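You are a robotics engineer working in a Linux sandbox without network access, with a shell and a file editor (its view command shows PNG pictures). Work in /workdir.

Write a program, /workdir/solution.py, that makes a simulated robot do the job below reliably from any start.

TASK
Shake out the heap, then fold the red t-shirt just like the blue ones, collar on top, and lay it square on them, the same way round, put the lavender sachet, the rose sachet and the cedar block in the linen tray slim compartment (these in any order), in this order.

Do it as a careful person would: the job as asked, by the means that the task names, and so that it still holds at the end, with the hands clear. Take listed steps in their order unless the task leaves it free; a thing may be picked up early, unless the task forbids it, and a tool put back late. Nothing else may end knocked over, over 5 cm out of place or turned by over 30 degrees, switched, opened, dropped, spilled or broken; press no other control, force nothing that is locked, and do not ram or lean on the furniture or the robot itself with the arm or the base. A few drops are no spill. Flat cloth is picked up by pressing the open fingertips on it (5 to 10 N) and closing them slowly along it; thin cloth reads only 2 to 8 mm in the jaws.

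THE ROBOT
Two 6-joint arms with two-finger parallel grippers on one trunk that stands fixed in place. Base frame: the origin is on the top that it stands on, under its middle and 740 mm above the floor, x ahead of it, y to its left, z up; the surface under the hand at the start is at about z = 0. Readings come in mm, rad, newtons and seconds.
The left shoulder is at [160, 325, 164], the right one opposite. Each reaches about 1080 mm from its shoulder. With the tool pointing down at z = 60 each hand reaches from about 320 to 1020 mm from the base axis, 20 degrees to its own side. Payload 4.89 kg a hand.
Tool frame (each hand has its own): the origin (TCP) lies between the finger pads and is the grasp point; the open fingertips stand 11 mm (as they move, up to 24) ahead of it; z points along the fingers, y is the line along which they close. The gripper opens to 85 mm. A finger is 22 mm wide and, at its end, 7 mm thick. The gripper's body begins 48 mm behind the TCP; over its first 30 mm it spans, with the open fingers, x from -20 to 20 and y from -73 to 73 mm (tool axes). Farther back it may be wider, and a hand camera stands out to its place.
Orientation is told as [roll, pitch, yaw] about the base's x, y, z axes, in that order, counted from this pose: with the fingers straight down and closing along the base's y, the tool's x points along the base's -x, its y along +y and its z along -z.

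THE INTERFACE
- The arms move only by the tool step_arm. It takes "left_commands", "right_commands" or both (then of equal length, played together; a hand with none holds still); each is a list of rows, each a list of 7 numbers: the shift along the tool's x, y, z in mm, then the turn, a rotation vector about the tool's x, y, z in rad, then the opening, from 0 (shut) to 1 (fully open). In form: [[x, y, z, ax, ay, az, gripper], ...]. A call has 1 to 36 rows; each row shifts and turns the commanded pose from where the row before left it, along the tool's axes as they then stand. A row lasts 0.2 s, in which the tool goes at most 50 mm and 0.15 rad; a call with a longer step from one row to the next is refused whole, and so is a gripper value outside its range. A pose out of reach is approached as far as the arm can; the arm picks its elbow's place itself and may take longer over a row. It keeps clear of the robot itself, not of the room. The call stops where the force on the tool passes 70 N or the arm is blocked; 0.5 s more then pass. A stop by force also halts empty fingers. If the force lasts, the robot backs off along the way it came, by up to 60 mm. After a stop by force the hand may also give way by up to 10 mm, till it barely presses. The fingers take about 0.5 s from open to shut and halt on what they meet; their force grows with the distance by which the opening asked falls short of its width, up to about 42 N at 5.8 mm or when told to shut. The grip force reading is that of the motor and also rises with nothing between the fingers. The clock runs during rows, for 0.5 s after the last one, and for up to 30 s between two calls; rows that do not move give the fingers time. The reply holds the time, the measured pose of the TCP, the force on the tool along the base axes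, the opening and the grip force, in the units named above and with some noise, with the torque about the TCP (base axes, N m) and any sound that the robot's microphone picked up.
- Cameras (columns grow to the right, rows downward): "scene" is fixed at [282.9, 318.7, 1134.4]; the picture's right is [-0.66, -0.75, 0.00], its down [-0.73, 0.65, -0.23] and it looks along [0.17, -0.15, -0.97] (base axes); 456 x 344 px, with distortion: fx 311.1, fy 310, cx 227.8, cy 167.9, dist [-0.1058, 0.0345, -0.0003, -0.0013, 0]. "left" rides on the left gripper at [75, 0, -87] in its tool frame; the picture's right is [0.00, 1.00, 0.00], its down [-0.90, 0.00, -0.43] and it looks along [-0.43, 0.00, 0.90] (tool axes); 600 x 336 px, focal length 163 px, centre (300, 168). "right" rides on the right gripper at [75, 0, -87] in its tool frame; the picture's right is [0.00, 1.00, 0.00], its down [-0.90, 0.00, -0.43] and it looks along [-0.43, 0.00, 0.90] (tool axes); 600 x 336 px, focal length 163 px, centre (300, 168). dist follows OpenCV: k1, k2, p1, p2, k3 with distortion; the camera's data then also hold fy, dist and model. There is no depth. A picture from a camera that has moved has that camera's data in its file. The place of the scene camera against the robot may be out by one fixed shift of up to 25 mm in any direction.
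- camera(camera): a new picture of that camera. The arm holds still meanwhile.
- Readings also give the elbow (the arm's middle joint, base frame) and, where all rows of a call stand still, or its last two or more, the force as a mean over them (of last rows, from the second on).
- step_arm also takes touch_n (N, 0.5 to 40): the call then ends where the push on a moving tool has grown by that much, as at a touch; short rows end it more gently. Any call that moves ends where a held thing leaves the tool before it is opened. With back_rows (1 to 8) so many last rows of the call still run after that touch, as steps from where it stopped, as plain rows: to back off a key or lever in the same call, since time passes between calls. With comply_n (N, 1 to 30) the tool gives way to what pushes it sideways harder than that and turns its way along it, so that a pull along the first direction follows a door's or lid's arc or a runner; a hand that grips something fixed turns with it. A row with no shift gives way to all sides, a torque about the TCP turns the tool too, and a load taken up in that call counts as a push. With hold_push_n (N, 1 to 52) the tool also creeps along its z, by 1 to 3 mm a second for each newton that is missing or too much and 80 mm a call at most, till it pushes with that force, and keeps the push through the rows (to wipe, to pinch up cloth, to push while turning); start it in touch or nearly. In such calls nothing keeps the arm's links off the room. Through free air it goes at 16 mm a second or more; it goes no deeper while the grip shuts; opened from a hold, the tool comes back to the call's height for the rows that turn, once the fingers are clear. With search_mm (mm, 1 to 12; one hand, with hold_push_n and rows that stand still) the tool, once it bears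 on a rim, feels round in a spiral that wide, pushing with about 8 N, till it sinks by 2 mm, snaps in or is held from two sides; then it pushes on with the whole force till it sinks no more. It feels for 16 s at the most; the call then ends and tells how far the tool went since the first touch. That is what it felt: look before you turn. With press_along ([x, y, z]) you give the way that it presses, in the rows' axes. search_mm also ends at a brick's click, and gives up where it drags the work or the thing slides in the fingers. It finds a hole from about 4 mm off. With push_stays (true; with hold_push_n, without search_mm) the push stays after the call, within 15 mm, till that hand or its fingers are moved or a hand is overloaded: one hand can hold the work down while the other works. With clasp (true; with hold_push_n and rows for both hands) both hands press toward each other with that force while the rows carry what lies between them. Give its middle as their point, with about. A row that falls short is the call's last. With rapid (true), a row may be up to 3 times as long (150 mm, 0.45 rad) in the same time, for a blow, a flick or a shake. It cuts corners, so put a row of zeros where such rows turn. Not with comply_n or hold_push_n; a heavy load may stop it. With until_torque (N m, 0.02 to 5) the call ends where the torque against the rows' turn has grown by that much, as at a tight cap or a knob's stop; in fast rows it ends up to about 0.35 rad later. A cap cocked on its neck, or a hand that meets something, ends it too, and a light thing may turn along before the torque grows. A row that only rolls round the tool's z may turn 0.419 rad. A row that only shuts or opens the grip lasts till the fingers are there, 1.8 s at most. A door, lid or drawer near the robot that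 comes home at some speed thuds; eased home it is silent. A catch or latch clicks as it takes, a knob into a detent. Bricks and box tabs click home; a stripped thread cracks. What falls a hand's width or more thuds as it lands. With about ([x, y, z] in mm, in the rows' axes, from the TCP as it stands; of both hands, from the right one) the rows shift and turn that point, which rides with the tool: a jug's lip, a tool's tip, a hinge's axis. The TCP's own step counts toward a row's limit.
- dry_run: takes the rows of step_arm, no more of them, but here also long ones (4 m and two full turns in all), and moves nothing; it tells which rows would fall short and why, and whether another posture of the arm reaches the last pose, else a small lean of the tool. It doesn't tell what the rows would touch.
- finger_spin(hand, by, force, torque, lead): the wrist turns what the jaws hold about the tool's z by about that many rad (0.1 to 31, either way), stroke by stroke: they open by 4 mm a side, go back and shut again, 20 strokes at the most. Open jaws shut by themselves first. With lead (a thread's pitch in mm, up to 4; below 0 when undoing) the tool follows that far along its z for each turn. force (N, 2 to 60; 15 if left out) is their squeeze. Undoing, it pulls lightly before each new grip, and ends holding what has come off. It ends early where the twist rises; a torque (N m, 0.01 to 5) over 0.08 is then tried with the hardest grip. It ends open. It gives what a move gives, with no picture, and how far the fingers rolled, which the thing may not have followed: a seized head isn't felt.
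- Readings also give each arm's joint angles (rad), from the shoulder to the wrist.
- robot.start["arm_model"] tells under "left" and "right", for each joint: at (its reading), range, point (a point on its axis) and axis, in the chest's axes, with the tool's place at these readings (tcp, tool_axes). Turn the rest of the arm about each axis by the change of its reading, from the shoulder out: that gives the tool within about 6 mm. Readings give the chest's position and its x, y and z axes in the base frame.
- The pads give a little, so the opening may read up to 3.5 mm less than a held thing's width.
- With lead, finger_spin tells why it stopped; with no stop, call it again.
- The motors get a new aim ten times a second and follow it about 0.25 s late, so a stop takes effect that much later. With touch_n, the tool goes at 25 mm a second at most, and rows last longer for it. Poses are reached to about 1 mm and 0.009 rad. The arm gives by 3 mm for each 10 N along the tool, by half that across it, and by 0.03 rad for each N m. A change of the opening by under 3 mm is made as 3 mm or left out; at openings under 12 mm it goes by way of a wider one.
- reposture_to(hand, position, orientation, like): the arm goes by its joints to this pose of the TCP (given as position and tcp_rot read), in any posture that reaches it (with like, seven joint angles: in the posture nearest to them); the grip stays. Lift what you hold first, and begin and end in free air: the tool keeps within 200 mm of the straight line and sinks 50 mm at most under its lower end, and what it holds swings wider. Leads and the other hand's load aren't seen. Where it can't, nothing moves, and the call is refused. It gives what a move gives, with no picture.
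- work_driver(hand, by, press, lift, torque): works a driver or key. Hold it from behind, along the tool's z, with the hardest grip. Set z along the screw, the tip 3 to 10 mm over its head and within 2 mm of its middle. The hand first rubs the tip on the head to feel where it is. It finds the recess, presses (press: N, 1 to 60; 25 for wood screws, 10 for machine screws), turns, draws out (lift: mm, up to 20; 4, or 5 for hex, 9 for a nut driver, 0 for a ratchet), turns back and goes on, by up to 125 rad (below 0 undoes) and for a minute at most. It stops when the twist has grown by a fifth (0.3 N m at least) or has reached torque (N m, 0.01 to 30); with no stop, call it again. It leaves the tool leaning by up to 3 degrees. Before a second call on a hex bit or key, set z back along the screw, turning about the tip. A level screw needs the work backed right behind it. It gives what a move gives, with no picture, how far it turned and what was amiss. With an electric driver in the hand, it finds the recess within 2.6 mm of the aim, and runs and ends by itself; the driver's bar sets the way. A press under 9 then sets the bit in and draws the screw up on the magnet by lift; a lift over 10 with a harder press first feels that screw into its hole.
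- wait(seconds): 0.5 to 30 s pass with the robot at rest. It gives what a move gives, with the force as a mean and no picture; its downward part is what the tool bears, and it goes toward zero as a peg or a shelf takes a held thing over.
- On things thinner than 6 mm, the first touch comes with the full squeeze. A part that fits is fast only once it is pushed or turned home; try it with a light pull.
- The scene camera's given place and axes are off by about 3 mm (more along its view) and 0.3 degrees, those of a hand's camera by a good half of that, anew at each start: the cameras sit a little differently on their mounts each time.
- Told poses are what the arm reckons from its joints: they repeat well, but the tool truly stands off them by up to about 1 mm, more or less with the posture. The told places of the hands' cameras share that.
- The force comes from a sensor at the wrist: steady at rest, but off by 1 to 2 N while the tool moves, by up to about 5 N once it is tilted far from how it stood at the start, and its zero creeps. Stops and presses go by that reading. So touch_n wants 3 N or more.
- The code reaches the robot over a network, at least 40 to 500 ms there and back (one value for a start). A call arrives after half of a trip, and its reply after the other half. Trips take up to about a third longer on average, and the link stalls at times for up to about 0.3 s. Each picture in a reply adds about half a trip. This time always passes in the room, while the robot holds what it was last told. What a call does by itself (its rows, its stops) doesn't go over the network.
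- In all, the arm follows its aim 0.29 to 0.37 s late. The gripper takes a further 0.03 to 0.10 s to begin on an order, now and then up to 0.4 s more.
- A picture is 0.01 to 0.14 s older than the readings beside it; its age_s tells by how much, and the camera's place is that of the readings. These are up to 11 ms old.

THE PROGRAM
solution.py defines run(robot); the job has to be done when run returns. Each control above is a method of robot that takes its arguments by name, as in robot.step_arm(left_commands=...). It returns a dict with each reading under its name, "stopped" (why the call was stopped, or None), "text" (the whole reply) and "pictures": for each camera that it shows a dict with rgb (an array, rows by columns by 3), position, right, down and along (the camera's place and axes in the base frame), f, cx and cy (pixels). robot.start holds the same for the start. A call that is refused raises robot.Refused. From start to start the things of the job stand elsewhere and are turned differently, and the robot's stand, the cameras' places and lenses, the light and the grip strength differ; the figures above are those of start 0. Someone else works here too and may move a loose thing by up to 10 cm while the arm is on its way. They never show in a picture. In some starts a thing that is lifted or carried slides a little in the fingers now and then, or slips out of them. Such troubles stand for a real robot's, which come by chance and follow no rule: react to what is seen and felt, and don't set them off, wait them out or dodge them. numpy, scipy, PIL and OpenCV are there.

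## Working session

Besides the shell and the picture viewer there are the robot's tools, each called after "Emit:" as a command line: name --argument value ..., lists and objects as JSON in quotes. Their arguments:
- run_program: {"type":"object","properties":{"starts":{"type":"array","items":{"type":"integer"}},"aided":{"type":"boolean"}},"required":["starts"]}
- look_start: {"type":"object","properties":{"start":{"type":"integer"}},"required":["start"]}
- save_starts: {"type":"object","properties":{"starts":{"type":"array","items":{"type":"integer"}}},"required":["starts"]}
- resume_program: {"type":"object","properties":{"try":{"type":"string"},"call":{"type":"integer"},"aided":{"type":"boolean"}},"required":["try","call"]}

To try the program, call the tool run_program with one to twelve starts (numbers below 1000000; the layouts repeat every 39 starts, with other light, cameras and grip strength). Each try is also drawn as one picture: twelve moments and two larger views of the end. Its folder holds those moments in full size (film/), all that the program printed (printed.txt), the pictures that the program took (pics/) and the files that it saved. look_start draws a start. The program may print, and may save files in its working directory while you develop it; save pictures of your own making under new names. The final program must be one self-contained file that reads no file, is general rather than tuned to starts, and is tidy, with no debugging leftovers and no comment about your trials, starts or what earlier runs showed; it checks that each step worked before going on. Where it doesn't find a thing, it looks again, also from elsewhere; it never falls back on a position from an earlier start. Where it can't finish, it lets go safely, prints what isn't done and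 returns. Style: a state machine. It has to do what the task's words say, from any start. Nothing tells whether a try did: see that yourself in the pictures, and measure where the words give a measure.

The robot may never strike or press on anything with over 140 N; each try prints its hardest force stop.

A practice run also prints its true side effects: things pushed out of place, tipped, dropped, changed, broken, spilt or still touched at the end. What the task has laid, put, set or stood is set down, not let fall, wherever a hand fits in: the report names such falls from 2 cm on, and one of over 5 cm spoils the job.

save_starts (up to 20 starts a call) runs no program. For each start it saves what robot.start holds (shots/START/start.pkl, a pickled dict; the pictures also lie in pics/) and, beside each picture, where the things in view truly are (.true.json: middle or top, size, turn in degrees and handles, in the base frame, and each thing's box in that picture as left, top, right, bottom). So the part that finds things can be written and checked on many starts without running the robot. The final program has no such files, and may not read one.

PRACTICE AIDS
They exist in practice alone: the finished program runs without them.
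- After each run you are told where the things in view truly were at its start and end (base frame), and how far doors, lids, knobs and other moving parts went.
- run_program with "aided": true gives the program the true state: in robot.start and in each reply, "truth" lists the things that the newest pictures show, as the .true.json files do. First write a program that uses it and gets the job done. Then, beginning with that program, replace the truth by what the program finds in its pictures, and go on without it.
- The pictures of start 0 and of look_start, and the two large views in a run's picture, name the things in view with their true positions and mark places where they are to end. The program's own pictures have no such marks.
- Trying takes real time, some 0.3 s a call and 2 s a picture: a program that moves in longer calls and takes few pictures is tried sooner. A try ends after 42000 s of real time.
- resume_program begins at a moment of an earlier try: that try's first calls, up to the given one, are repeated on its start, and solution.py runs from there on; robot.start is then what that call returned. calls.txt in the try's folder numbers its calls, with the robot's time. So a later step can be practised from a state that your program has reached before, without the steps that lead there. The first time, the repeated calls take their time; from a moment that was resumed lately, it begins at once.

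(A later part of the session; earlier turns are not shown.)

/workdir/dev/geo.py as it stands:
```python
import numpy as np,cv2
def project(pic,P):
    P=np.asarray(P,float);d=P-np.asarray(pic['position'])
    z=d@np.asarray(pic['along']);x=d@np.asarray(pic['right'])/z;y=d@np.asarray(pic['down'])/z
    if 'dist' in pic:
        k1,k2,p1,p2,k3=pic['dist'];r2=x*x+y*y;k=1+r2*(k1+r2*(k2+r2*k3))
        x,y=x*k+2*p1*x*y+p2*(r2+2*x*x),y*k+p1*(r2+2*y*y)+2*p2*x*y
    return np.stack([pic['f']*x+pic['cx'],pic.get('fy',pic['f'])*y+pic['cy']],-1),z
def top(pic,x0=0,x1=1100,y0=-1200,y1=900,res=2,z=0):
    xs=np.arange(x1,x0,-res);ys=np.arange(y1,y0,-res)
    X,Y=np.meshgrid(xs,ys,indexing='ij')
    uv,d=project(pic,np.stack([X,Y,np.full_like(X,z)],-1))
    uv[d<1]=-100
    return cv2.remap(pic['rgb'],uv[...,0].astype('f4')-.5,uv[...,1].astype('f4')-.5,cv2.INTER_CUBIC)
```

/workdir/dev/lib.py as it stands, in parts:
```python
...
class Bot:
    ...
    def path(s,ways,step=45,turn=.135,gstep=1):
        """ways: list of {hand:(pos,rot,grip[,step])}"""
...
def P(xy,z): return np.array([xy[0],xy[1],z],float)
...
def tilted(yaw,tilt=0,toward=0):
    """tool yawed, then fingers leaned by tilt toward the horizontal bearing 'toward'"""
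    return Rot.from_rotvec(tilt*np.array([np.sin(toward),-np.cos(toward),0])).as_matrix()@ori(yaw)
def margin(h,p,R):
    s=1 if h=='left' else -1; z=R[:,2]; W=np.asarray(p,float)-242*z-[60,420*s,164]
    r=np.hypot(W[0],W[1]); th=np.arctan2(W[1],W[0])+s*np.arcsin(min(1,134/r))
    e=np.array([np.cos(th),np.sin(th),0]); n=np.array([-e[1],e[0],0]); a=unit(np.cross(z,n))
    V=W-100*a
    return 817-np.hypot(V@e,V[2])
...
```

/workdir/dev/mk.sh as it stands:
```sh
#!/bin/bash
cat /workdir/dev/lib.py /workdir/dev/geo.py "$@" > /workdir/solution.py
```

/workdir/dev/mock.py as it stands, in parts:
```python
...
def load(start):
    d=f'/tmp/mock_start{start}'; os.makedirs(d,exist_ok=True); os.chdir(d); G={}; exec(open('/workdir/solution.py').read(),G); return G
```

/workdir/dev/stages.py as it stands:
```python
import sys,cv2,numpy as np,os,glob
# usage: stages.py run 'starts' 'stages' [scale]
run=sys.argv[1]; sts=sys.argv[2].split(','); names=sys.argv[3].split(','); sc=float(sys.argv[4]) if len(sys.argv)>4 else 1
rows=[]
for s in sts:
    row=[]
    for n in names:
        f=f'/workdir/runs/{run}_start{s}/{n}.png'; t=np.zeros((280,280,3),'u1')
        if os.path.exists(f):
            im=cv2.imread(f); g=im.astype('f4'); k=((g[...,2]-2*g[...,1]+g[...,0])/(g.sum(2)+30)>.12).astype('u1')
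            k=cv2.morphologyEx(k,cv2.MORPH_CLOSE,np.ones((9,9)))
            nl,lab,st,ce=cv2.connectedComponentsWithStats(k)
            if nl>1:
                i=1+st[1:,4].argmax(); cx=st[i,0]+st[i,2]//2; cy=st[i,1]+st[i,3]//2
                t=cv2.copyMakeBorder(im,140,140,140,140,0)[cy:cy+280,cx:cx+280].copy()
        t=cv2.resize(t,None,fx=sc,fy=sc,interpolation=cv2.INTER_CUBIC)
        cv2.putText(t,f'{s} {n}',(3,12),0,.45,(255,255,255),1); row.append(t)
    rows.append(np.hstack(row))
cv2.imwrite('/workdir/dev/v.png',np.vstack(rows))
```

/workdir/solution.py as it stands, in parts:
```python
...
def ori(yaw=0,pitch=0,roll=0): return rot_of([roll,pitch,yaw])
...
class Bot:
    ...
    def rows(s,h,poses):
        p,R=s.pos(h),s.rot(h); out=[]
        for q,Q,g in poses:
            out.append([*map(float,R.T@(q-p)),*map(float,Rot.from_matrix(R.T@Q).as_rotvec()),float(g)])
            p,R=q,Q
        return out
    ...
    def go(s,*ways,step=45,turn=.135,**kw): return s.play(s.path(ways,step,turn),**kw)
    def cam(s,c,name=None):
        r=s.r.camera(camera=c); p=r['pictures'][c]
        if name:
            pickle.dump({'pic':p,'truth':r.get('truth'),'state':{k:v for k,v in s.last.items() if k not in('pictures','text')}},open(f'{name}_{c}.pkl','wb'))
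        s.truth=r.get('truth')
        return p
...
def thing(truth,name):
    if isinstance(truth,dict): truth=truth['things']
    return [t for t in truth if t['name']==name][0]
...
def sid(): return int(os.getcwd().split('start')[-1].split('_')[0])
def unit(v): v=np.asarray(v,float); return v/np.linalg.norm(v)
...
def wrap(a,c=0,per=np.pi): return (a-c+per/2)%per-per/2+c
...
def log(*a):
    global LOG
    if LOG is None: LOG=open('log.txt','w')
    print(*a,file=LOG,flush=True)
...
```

View /workdir/dev/v.png

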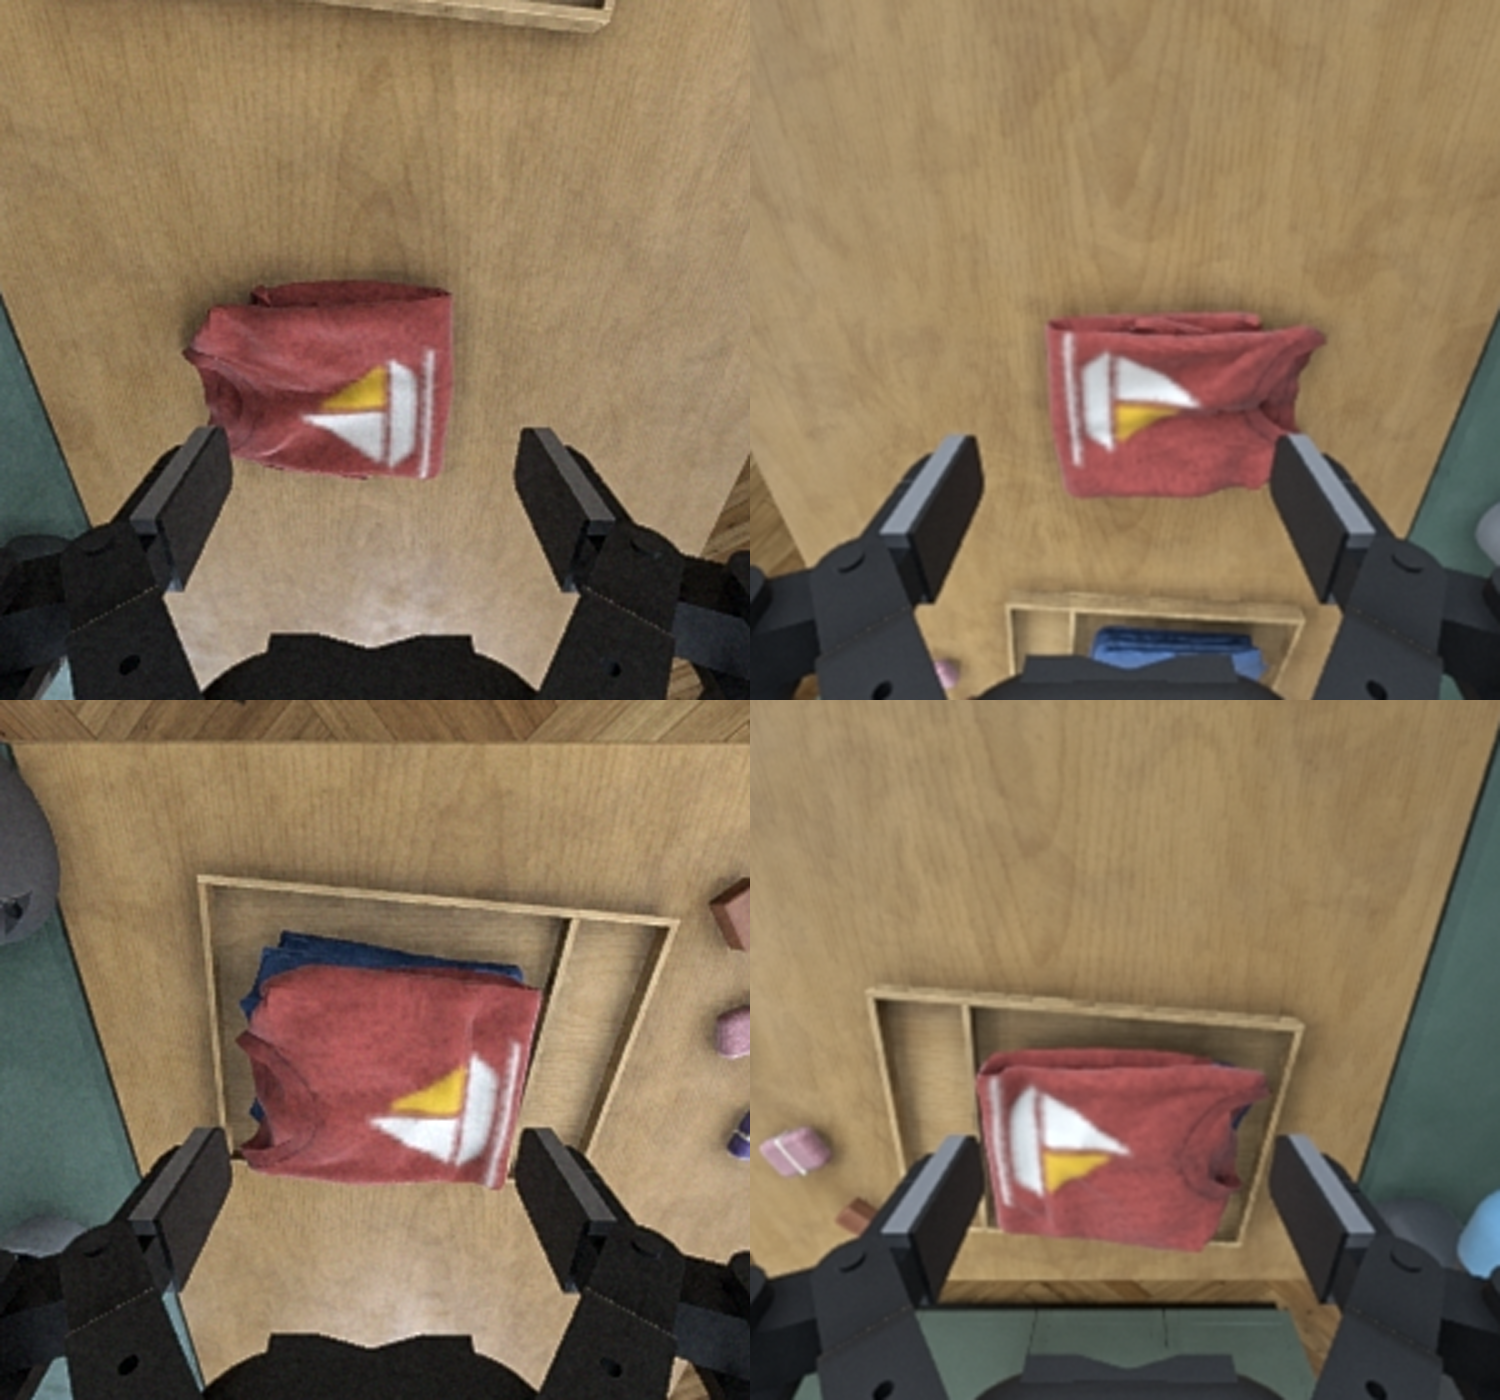

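```bash
cd /workdir; cat dev/p2.py | head -60; ls runs; cut -c1-220 runs/007_start2/printed.txt | head -50; cat > /tmp/r.py <<'E'
import sys,json;sys.path.insert(0,'/workdir/dev')
from lib import *
out=[]
for s in range(39):
    T=json.load(open(f'/workdir/shots/{s}/pics/000_scene.true.json'))['things']
    ps=[t for t in T if t['name']=='folded blue t-shirt' and t['centre'][2]>30]
    if not ps: print(s,'none'); continue
    p=ps[0]; a=np.radians(p['yaw']-90); E=np.array([np.cos(a),np.sin(a)]); N=np.array([-E[1],E[0]]); M=np.array(p['centre'][:2])
    r=[]
    for u,z in((-100,280),(0,180),(95,85)):
        q=P(M+E*u-N*72,z); need=None
        for t in np.arange(0,1.6,.05):
            if margin('right',q,tilted(a,t,np.arctan2(q[1]+420,q[0]-60)))>10: need=t;break
        r.append((int(np.hypot(q[0]-60,q[1]+420)),None if need is None else round(need,2)))
    out.append((r[2][0],s,M,p['yaw'],r))
for o in sorted(out,key=lambda o:o[0]): print(*o[1:])
E
python3 /tmp/r.py
```

```text
import pickle,numpy as np,cv2,sys,json
sys.path.insert(0,'dev');from geo import *
def redness(im):
    f=cv2.GaussianBlur(im.astype('f4'),(0,0),1);r,g,b=f[...,0],f[...,1],f[...,2]
    return (r-2*g+b)/(r+g+b+30)
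out=[]
def tile(pic,t):
    c=t['centre'];x1=c[0]+150;y1=c[1]+150
    im=top(pic,x1-300,x1,y1-300,y1,1,z=5).copy();k=redness(im)
    m=(k>.12).astype('u1');cs,_=cv2.findContours(m,0,1)
    v=np.clip(k*400+100,0,255).astype('u1')
    if cs:
      C=max(cs,key=len);cv2.drawContours(im,[C],-1,(0,255,0),1);h=cv2.convexHull(C)[:,0];D=np.linalg.norm(h[:,None]-h[None],axis=2);i,j=np.unravel_index(D.argmax(),D.shape)
      for q in (h[i],h[j]): cv2.circle(im,tuple(map(int,q)),4,(255,255,255),1)
    for n,p in enumerate(t['own_corners']+[t['neck']]):
        q=(int(y1-p[1]),int(x1-p[0]));cv2.circle(im,q,2,(0,255,255),-1);cv2.putText(im,str(n),q,0,.4,(0,255,255))
    return np.vstack([im,np.dstack([v]*3)])
d=pickle.load(open('runs/004_start0/a_right.pkl','rb'));out.append(tile(d['pic'],d['truth'][0]))
for s in (0,5,7,9,11,24,25,31,38,21,26):
    t=[t for t in json.load(open(f'shots/{s}/pics/000_scene.true.json'))['things'] if t['name']=='red t-shirt'][0]
    out.append(tile(pickle.load(open(f'shots/{s}/start.pkl','rb'))['pictures']['right'],t))
cv2.imwrite('dev/v.png',np.vstack([np.hstack(out[:6]),np.hstack(out[6:])])[...,::-1])
002_start1
004_start0
005_start0
005_start1
006_start0
006_start1
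006_start12
006_start16
006_start2
006_start3
006_start4
006_start5
006_start6
006_start7
006_start8
006_start9
007_start0
007_start1
007_start2
008_start0
008_start1
008_start10
008_start13
008_start17
008_start2
008_start20
008_start26
008_start3
008_start30
008_start7
008_start8
17 [375. 243.] 84.0 [(636, np.float64(0.0)), (666, np.float64(0.0)), (706, np.float64(0.0))]
22 [397. 253.] 77.0 [(664, np.float64(0.0)), (682, np.float64(0.0)), (713, np.float64(0.0))]
7 [404. 202.] 95.0 [(596, np.float64(0.0)), (652, np.float64(0.0)), (714, np.float64(0.0))]
30 [373. 251.] 86.0 [(640, np.float64(0.0)), (673, np.float64(0.0)), (716, np.float64(0.0))]
8 [390. 273.] 73.0 [(687, np.float64(0.0)), (696, np.float64(0.0)), (717, np.float64(0.0))]
36 [423. 245.] 75.0 [(668, np.float64(0.0)), (687, np.float64(0.0)), (718, np.float64(0.0))]
10 [400. 233.] 90.0 [(628, np.float64(0.0)), (673, np.float64(0.0)), (725, np.float64(0.0))]
25 [443. 218.] 87.0 [(635, np.float64(0.0)), (681, np.float64(0.0)), (734, np.float64(0.0))]
13 [421. 232.] 89.0 [(637, np.float64(0.0)), (682, np.float64(0.0)), (735, np.float64(0.0))]
15 [380. 229.] 109.0 [(602, np.float64(0.0)), (674, np.float64(0.0)), (749, np.float64(0.0))]
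21 [424. 268.] 84.0 [(677, np.float64(0.0)), (712, np.float64(0.0)), (755, np.float64(0.0))]
32 [483. 195.] 94.0 [(628, np.float64(0.0)), (691, np.float64(0.0)), (758, np.float64(0.0))]
18 [498. 246.] 73.0 [(703, np.float64(0.0)), (728, np.float64(0.0)), (762, np.float64(0.0))]
34 [442. 211.] 104.0 [(616, np.float64(0.0)), (688, np.float64(0.0)), (763, np.float64(0.0))]
11 [431. 308.] 84.0 [(717, np.float64(0.0)), (750, np.float64(0.0)), (792, np.float64(0.0))]
16 [479. 296.] 80.0 [(730, np.float64(0.0)), (762, np.float64(0.0)), (803, np.float64(0.0))]
28 [537. 210.] 93.0 [(671, np.float64(0.0)), (736, np.float64(0.0)), (805, np.float64(0.0))]
26 [458. 310.] 85.0 [(728, np.float64(0.0)), (766, np.float64(0.0)), (811, np.float64(0.0))]
12 [438. 314.] 93.0 [(714, np.float64(0.0)), (764, np.float64(0.0)), (819, np.float64(0.0))]
19 [466. 299.] 97.0 [(709, np.float64(0.0)), (768, np.float64(0.0)), (832, np.float64(0.0))]
1 [487. 310.] 89.0 [(735, np.float64(0.0)), (783, np.float64(0.0)), (837, np.float64(0.0))]
27 [521. 274.] 92.0 [(717, np.float64(0.0)), (775, np.float64(0.0)), (838, np.float64(0.0))]
9 [472. 321.] 92.0 [(736, np.float64(0.0)), (787, np.float64(0.0)), (843, np.float64(0.0))]
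29 [562. 271.] 92.0 [(736, np.float64(0.0)), (798, np.float64(0.0)), (864, np.float64(0.0))]
0 [437. 342.] 106.0 [(730, np.float64(0.0)), (798, np.float64(0.0)), (869, np.float64(0.0))]
35 [455. 399.] 79.0 [(817, np.float64(0.0)), (839, np.float64(0.0)), (870, np.float64(0.0))]
2 [490. 329.] 99.0 [(745, np.float64(0.0)), (808, np.float64(0.0)), (875, np.float64(0.0))]
6 [596. 313.] 88.0 [(793, np.float64(0.0)), (849, np.float64(0.0)), (909, np.float64(0.05))]
31 [502. 425.] 75.0 [(865, np.float64(0.15)), (883, np.float64(0.05)), (910, np.float64(0.05))]
4 [540. 394.] 82.0 [(842, np.float64(0.05)), (878, np.float64(0.05)), (922, np.float64(0.1))]
5 [514. 388.] 92.0 [(814, np.float64(0.0)), (866, np.float64(0.0)), (922, np.float64(0.1))]
20 [660. 259.] 91.0 [(785, np.float64(0.0)), (854, np.float64(0.0)), (924, np.float64(0.1))]
38 [518. 404.] 89.0 [(833, np.float64(0.0)), (879, np.float64(0.05)), (931, np.float64(0.15))]
14 [550. 430.] 74.0 [(890, np.float64(0.2)), (911, np.float64(0.15)), (940, np.float64(0.2))]
24 [549. 363.] 104.0 [(801, np.float64(0.0)), (874, np.float64(0.0)), (948, np.float64(0.2))]
23 [571. 346.] 106.0 [(798, np.float64(0.0)), (875, np.float64(0.05)), (953, np.float64(0.25))]
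33 [588. 455.] 82.0 [(918, np.float64(0.3)), (956, np.float64(0.35)), (999, np.float64(0.45))]
37 [529. 432.] 108.0 [(850, np.float64(0.1)), (924, np.float64(0.2)), (999, np.float64(0.45))]
3 [423. 554.] 86.0 [(945, np.float64(0.4)), (970, np.float64(0.4)), (1003, np.float64(0.45))]
```

```bash
cd /workdir; ls runs/007_start0; cat dev/e4.py | head -60; head -c 2500 runs/007_start0/log.txt; cat > /tmp/r.py <<'E'
import sys,json;sys.path.insert(0,'/workdir/dev')
from lib import *
for s in range(39):
    T=json.load(open(f'/workdir/shots/{s}/pics/000_scene.true.json'))['things']
    t=[t for t in T if t['name']=='red t-shirt']
    tr=[t for t in T if t['name']=='linen tray']
    if t: print(s,[int(v) for v in t[0]['centre'][:2]],[[int(v) for v in c[:2]] for c in t[0]['own_corners'][2:]],[int(v) for v in tr[0]['centre'][:2]],end=' | ' if s%2==0 else '\n')
E
python3 /tmp/r.py
```

```text
calls.txt
film
film.png
log.txt
pics
printed.txt
solution.py
def run(robot):
    b=Bot(robot)
    def dry(tg):
        a={h+'_commands':b.rows(h,[(np.array(p,float),R,.4) for p,R in v]) for h,v in tg.items()}
        return robot.dry_run(**a)['text'].replace('\n',' | ').replace(' hand would fall short','').replace('(1 is at the shoulder)','')[:150]
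    b.go({'left':([400,100,300],ori(0)),'right':([600,-300,300],ori(0))})
    if sid()==0:
      for yc in (-120,-240):
        for xh in (330,370):
          for ang in (0,-.25):
            e=np.array([np.cos(ang),np.sin(ang)]);n=np.array([-e[1],e[0]]);o=np.array([xh+220,yc])-220*e
            for s in (1,-1):
              for D in (300,360):
                Lp=[(P(o+25*e+s*v*n,z),ori(ang)) for v,z in ((160,120),(160,26),(94,90),(28,30))]
                Rp=[(P(o+(25+D)*e+s*v*n,z),ori(ang)) for v,z in ((230,120),(230,26),(94,160),(-42,35))]
                log(yc,xh,ang,s,D,round(min(margin('left',*q) for q in Lp)),round(min(margin('right',*q) for q in Rp)),dry({'left':Lp,'right':Rp}))
    if sid()==1:
      for x,y in ((588,455),(660,259),(423,554),(529,432),(373,251)):
        for t in (0,.5,.8):
          for xx,z in ((115,300),(-105,80)):
            Lp=[(np.array([500,350,300]),ori(0)),(np.array([x+xx,y+70,z]),tilted(0,t,0))];Rp=[(np.array([500,50,300]),ori(0)),(np.array([x+xx,y-70,z]),tilted(0,t,.8))]
            log(x,y,t,xx,round(margin('right',*Rp[1])),dry({'left':Lp,'right':Rp}))
    if sid()==2:
      for yc in (-120,-240):
        for d in (290,140):
          for yl,yr in ((np.pi/2,np.pi/2),(-np.pi/2,np.pi/2),(-np.pi/2,-np.pi/2)):
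            for x,z,t in ((300,26,0),(340,26,0),(340,500,0),(420,520,0),(770,470,1.),(770,26,0),(340,40,.7)):
              Lp=[(np.array([450,yc+200,300]),ori(yl)),(np.array([x,yc+d/2,z]),tilted(yl,t))];Rp=[(np.array([450,yc-200,300]),ori(yr)),(np.array([x,yc-d/2,z]),tilted(yr,t))]
              log(yc,d,round(yl),round(yr),x,z,t,round(margin('left',*Lp[1])),round(margin('right',*Rp[1])),dry({'left':Lp,'right':Rp}))
-120 330 0 1 300 329 104 every row is in reach
-120 330 0 1 360 329 59 every row is in reach
-120 330 0 -1 300 140 233 every row is in reach
-120 330 0 -1 360 140 180 every row is in reach
-120 330 -0.25 1 300 363 84 every row is in reach
-120 330 -0.25 1 360 363 46 every row is in reach
-120 330 -0.25 -1 300 200 240 every row is in reach
-120 330 -0.25 -1 360 200 194 every row is in reach
-120 370 0 1 300 308 74 every row is in reach
-120 370 0 1 360 308 28 every row is in reach
-120 370 0 -1 300 124 198 every row is in reach
-120 370 0 -1 360 124 145 every row is in reach
-120 370 -0.25 1 300 340 52 every row is in reach
-120 370 -0.25 1 360 340 14 every row is in reach
-120 370 -0.25 -1 300 184 204 every row is in reach
-120 370 -0.25 -1 360 184 157 every row is in reach
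-240 330 0 1 300 223 176 every row is in reach
-240 330 0 1 360 223 127 every row is in reach
-240 330 0 -1 300 31 276 every row is in reach
-240 330 0 -1 360 31 221 every row is in reach
-240 330 -0.25 1 300 259 149 every row is in reach
-240 330 -0.25 1 360 259 106 every row is in reach
-240 330 -0.25 -1 300 91 286 every row is in reach
-240 330 -0.25 -1 360 91 235 every row is in reach
-240 370 0 1 300 205 143 every row is in reach
-240 370 0 1 360 205 94 every row is in reach
-240 370 0 -1 300 17 239 every row is in reach
-240 370 0 -1 360 17 183 every row is in reach
-240 370 -0.25 1 300 240 115 every row is in reach
-240 370 -0.25 1 360 240 71 every row is in reach
-240 370 -0.25 -1 300 77 248 every row is in reach
-240 370 -0.25 -1 360 77 196 every row is in reach
0 [312, -18] [[236, 63], [387, -76]] [474, 358] | 1 [334, -100] [[250, -28], [414, -150]] [527, 314]
2 [390, 36] [[320, 122], [461, -27]] [528, 340] | 3 [282, 271] [[197, 341], [364, 223]] [463, 555]
4 [299, 57] [[246, 153], [357, -18]] [580, 393] | 5 [409, 103] [[361, 202], [463, 25]] [553, 393]
6 [415, -9] [[357, 85], [477, -80]] [635, 315] | 7 [276, -98] [[219, -3], [336, -170]] [443, 209]
8 [331, -79] [[288, 23], [382, -159]] [429, 265] | 9 [346, -69] [[278, 19], [415, -134]] [511, 327]
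10 [263, -124] [[229, -18], [305, -208]] [439, 237] | 11 [330, -42] [[245, 28], [412, -90]] [471, 308]
12 [334, 58] [[307, 166], [372, -28]] [477, 320] | 13 [288, -42] [[261, 65], [326, -129]] [460, 235]
14 [424, 176] [[345, 253], [502, 122]] [589, 423] | 15 [317, -114] [[231, -44], [399, -161]] [416, 246]
16 [407, -14] [[349, 81], [468, -85]] [518, 293] | 17 [350, -80] [[287, 11], [416, -148]] [414, 243]
18 [310, -99] [[262, 1], [363, -177]] [537, 239] | 19 [236, -51] [[198, 53], [282, -133]] [504, 308]
20 [451, -82] [[381, 4], [522, -145]] [700, 264] | 21 [351, -32] [[326, 75], [387, -120]] [463, 268]
22 [284, -121] [[235, -22], [338, -199]] [437, 249] | 23 [511, 55] [[432, 132], [588, 0]] [607, 361]
24 [400, -2] [[379, 106], [431, -91]] [586, 377] | 25 [301, -135] [[224, -55], [376, -192]] [482, 219]
26 [258, -85] [[255, 25], [276, -178]] [497, 311] | 27 [365, -37] [[330, 68], [408, -121]] [560, 279]
28 [424, -131] [[407, -22], [453, -221]] [576, 216] | 29 [439, 26] [[367, 110], [511, -35]] [601, 276]
30 [231, -83] [[179, 14], [288, -159]] [413, 253] | 31 [342, 60] [[293, 159], [397, -17]] [541, 419]
32 [292, -105] [[226, -16], [359, -171]] [522, 202] | 33 [392, 63] [[333, 157], [454, -8]] [628, 454]
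34 [318, -94] [[236, -19], [396, -146]] [479, 224] | 35 [310, -7] [[260, 91], [366, -84]] [494, 395]
36 [328, 6] [[293, 111], [371, -78]] [462, 239] | 37 [425, 117] [[363, 209], [490, 48]] [565, 448]
38 [411, 27] [[370, 130], [460, -54]] [558, 407] | 
```

```bash
cd /workdir; cat > /tmp/h.py <<'E'
import sys,pickle;sys.path.insert(0,'/workdir/dev')
from geo import *
out=[]
for s,A,B in((13,(264,80),(336,-154)),(30,(176,30),(302,-178)),(26,(256,36),(284,-202))):
  row=[]
  for h in('left','right'):
    d=pickle.load(open(f'/workdir/runs/008_start{s}/0heap_{h}.pkl','rb'));A=np.array(A,float);B=np.array(B,float);c=(A+B)/2;u=(B-A)/np.linalg.norm(B-A);n=np.array([-u[1],u[0]])
    U,V=np.meshgrid(np.arange(-160,160,.5),np.arange(120,-120,-.5));Q=c+U[...,None]*u+V[...,None]*n
    uv,_=project(d['pic'],np.dstack([Q,np.full_like(U,5)]));im=cv2.remap(d['pic']['rgb'],uv[...,0].astype('f4')-.5,uv[...,1].astype('f4')-.5,cv2.INTER_CUBIC)
    im=np.clip(im*1.3,0,255).astype('u1')
    px=lambda p:(int(((np.array(p[:2])-c)@u+160)*2),int((120-(np.array(p[:2])-c)@n)*2))
    t=[t for t in d['truth'] if t['name']=='red t-shirt'][0]
    for k,p in enumerate(t['own_corners']+[t['neck']]): cv2.circle(im,px(p),3,(255,255,0),-1);cv2.putText(im,str(k),px(p),0,.5,(255,255,0))
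    for k in(0,38,49,61):
        cv2.circle(im,px(A+u*k),2,(0,255,255),-1);cv2.circle(im,px(B-u*k),2,(0,255,255),-1)
    row.append(im)
  out.append(np.hstack(row))
cv2.imwrite('/workdir/dev/v.png',np.vstack(out)[...,::-1])
E
python3 /tmp/h.py
```

```text
(no output)
```

View /workdir/dev/v.png

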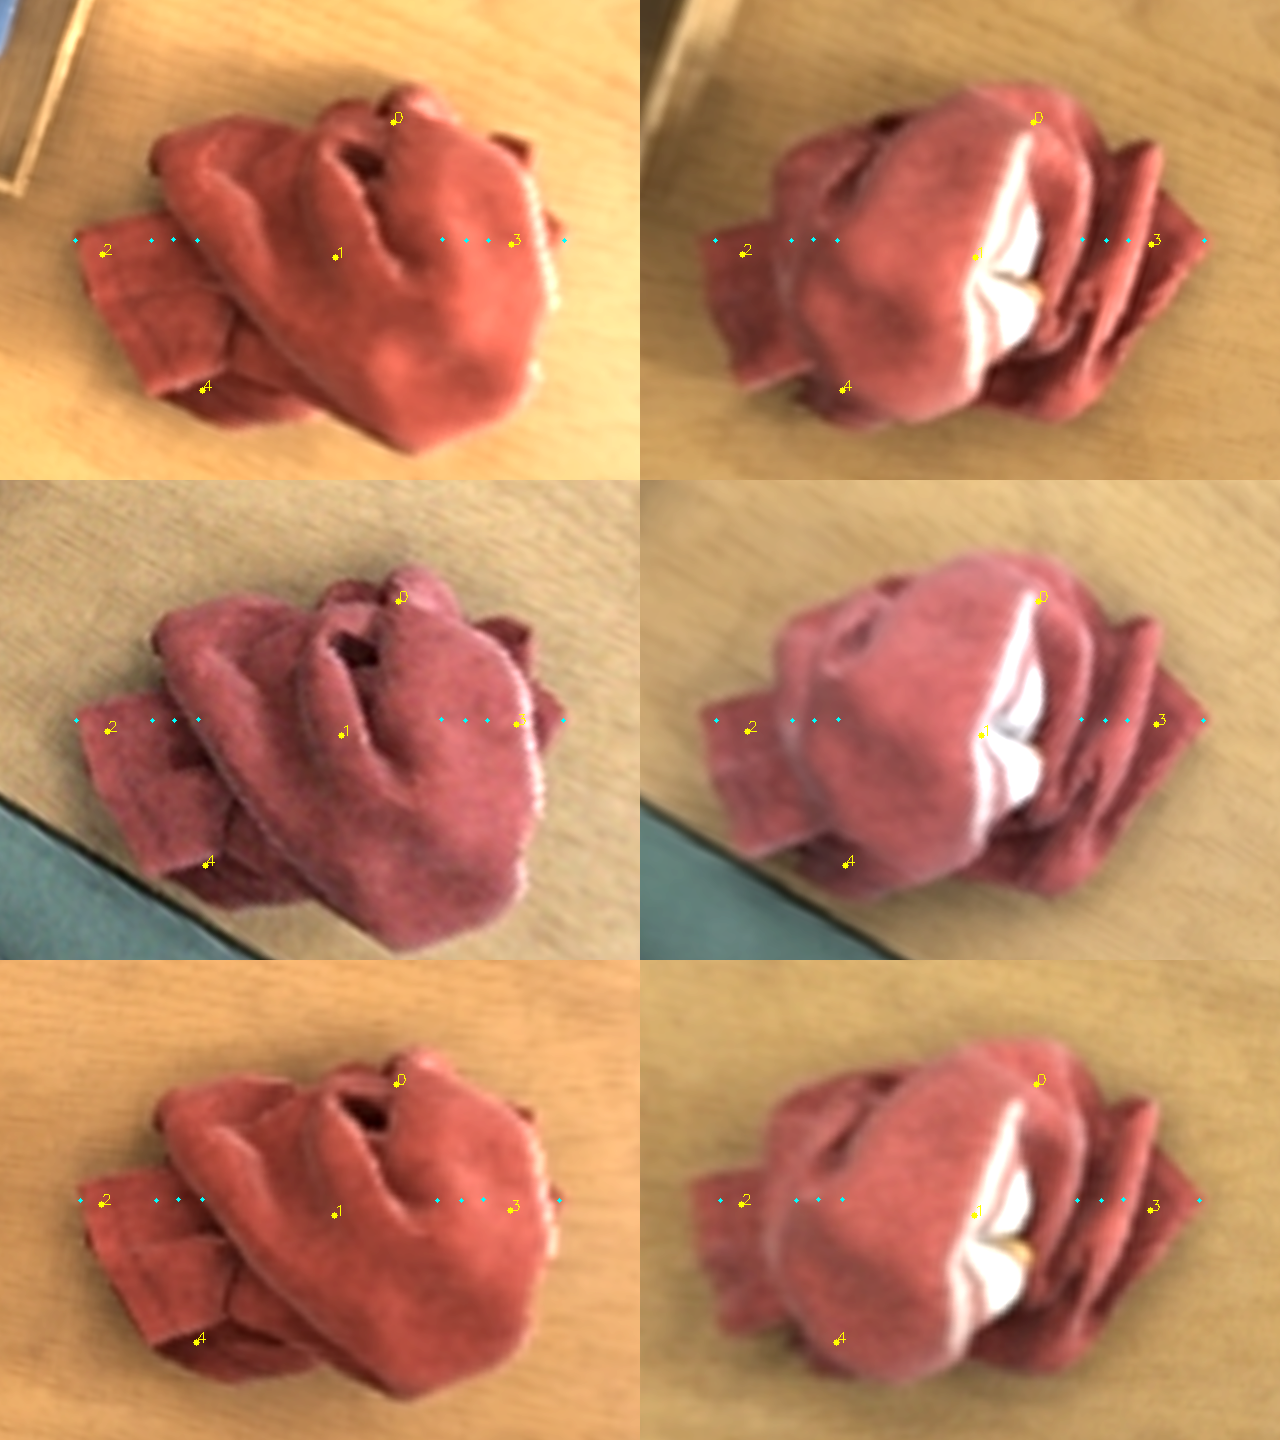

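```bash
cd /workdir; python3 dev/stages.py 008 7,0,10,1 1sleeve,2hem,3shoulder 1.3; grep -h 'stretched\|^pinched' runs/008_start1/log.txt | cut -c1-120 | head -3
```

```text
pinched t=18.3 R1162 l[258,-29,27] F[-1,1,6] w2.4 g27.0 r[418,-146,28] F[-2,-1,8] w5.6 g3.2 
stretched t=27.2 R1964 l[360,85,498] F[0,-2,0] w2.4 g26.8 r[358,-326,498] F[-1,1,-1] w3.2 g26.9 stopped in row 3 (right 
pinched t=50.0 R3074 l[527,-19,27] F[0,1,7] w2.8 g23.3 r[549,-274,26] F[0,0,6] w8.4 g4.3 
```

View /workdir/dev/v.png

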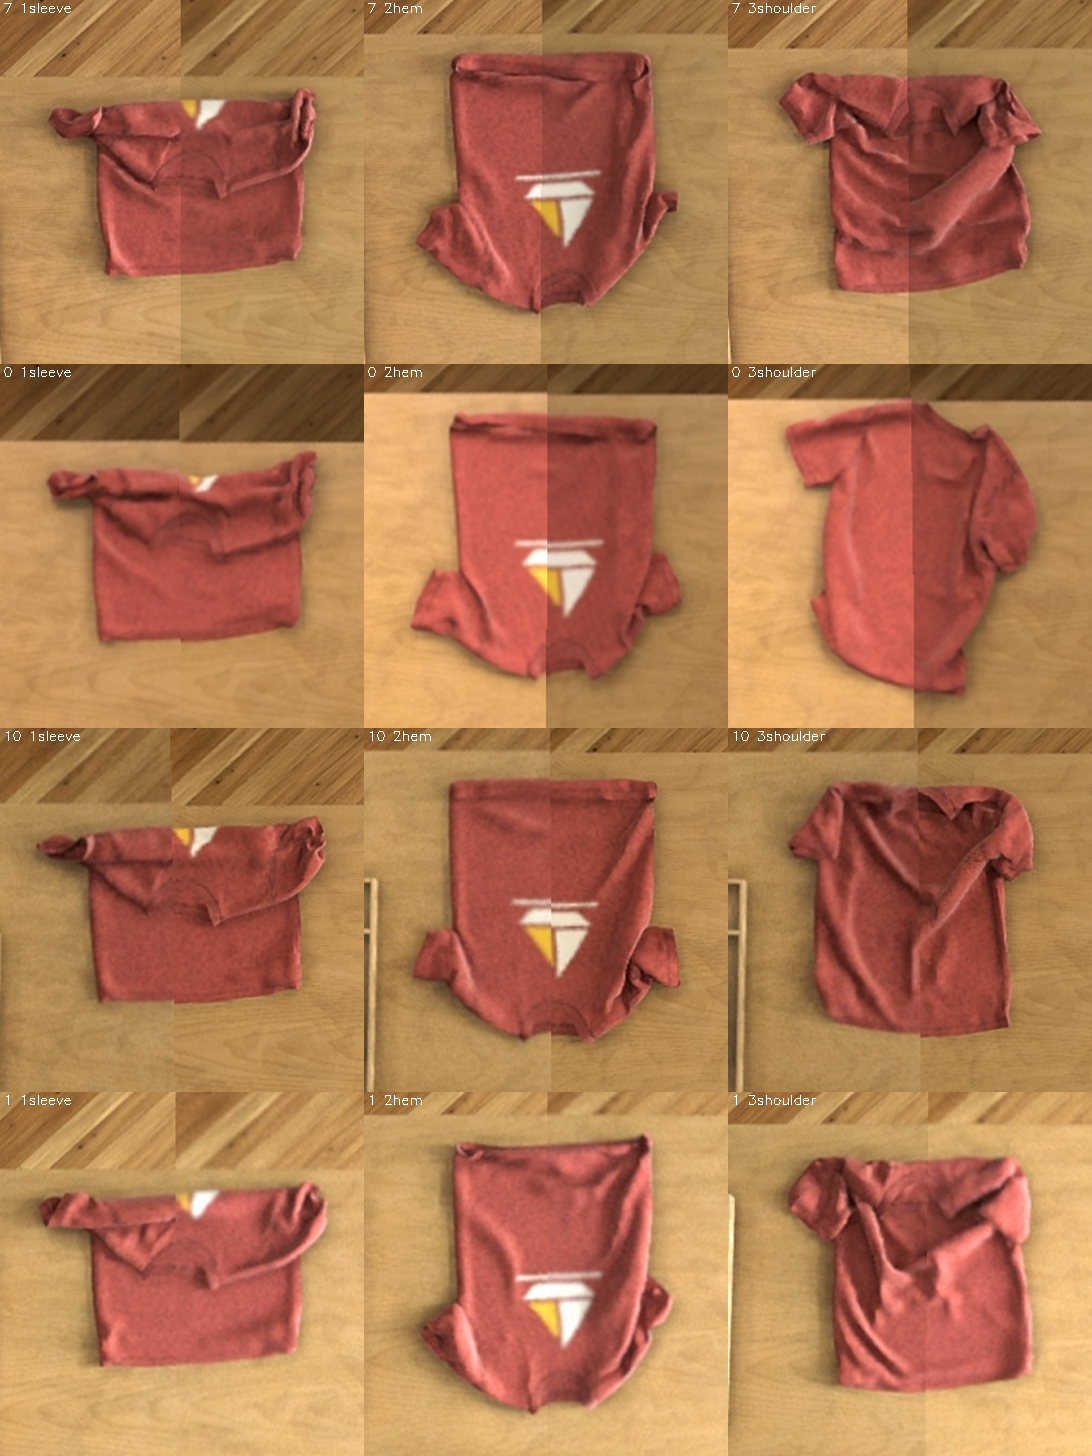

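```bash
cd /workdir; cat > dev/e6.py <<'E'
SIDE={'left':1,'right':-1}
def perp(e): return np.array([-e[1],e[0]])
def ang(v): return float(np.arctan2(v[1],v[0]))
def run(robot):
    b=Bot(robot); T=robot.start['truth']
    pile=[t for t in T if t['name']=='folded blue t-shirt' and t['centre'][2]>30][0]
    def dry(tg):
        a={h+'_commands':b.rows(h,[(np.array(p,float),R,.4) for p,R in v]) for h,v in tg.items()}
        r=robot.dry_run(**a); return r['text'].replace('\n',' | ').replace(' hand would fall short','').replace('(1 is at the shoulder)','')[:260]
    def short(tag):
        log(tag,'t',b.last['time'],[l for l in b.last['text'].split('\n') if 'reach' in l or 'stop' in l])
    b.go({'left':([480,300,450],ori(0),1),'right':([410,-100,450],ori(0),1)}); short('survey')
    for h in H: b.cam(h,'survey')
    a=np.radians(pile['yaw']-90); E=np.array([np.cos(a),np.sin(a)]); N=perp(E); M=np.array(pile['centre'][:2])
    t=thing(T,'red t-shirt'); oc=np.array(t['own_corners'])[2:,:2]; u=unit(oc[1]-oc[0])
    opts=[(0,0)] if sid()%39!=3 else [(0,0),(np.pi/2,0),(-np.pi/2,0),(np.pi,0),(np.pi/2,.3),(-np.pi/2,.3),(np.pi/2,.5),(-np.pi/2,.5),(0,.25),(0,.5)]
    for dy,tl in opts:
        y=ang(-u)-np.pi/2; R=tilted(wrap(y+dy,0,2*np.pi),tl,ang(np.array([60,420])-oc[0]))
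        if len(opts)==1: log('heap',dry({h:[(P(oc[i],200),R),(P(oc[i],26),R)] for i,h in enumerate(H)}))
        else:
            log('heap',round(dy,1),tl,dry({'left':[([400,330,250],R),(P(oc[0],200),R),(P(oc[0],26),R)]}))
    if len(opts)>1:
        for y in (0,np.pi/2,-np.pi/2): log('right',y,dry({'left':[([500,500,300],ori(0))]*3,'right':[([400,100,250],ori(y)),(P(oc[0],200),ori(y)),(P(oc[0],26),ori(y))]}))
    q=M+E*40
    b.go({'left':(P(q-N*55,290),ori(a-np.pi/2),1),'right':([450,-250,350],ori(np.pi/2))}); short('tray'); b.cam('left','tray')
    q=M+E*290
    b.go({'left':(P(q+E*20,220),ori(a),1)}); short('items'); b.cam('left','items')
    for k,nm in enumerate(('lavender sachet','rose sachet','cedar block')):
        it=[x for x in b.truth if x['name']==nm]
        if not it: log('unseen',nm); continue
        y=wrap(np.radians(it[0]['yaw']),0,np.pi/2)
        b.go({'left':(P(it[0]['centre'],120),ori(y),1)}); short(nm); b.cam('left','item%d'%k)
    b.go({'left':(P(M+E*178,250),ori(a),1)}); b.cam('left','slot')
    b.go({'left':([520,-100,310],ori(-np.pi/2),0),'right':([520,-230,310],ori(np.pi/2),0)}); short('lift')
    pts=[(-135,320),(-20,190),(100,115)]; need=0
    for uu,z in pts:
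        for tl in np.arange(0,.9,.05):
            R=tilted(a+np.pi/2,tl,a+np.pi/2)
            if margin('right',P(M+E*uu-N*65,z-24)-24*R[:,2],R)>15: need=max(need,tl); break
    R=tilted(a+np.pi/2,need,a+np.pi/2); log('tilt',need)
    for uu,z in pts:
        b.go({'left':(P(M+E*uu+N*65,z),ori(a-np.pi/2)),'right':(P(M+E*uu-N*65,z-24)-24*R[:,2],R)}); short('carry')
    log(b.last['text'])
E
dev/mk.sh dev/e6.py; python3 -c "import ast;ast.parse(open('solution.py').read())"
```

```text
(no output)
```

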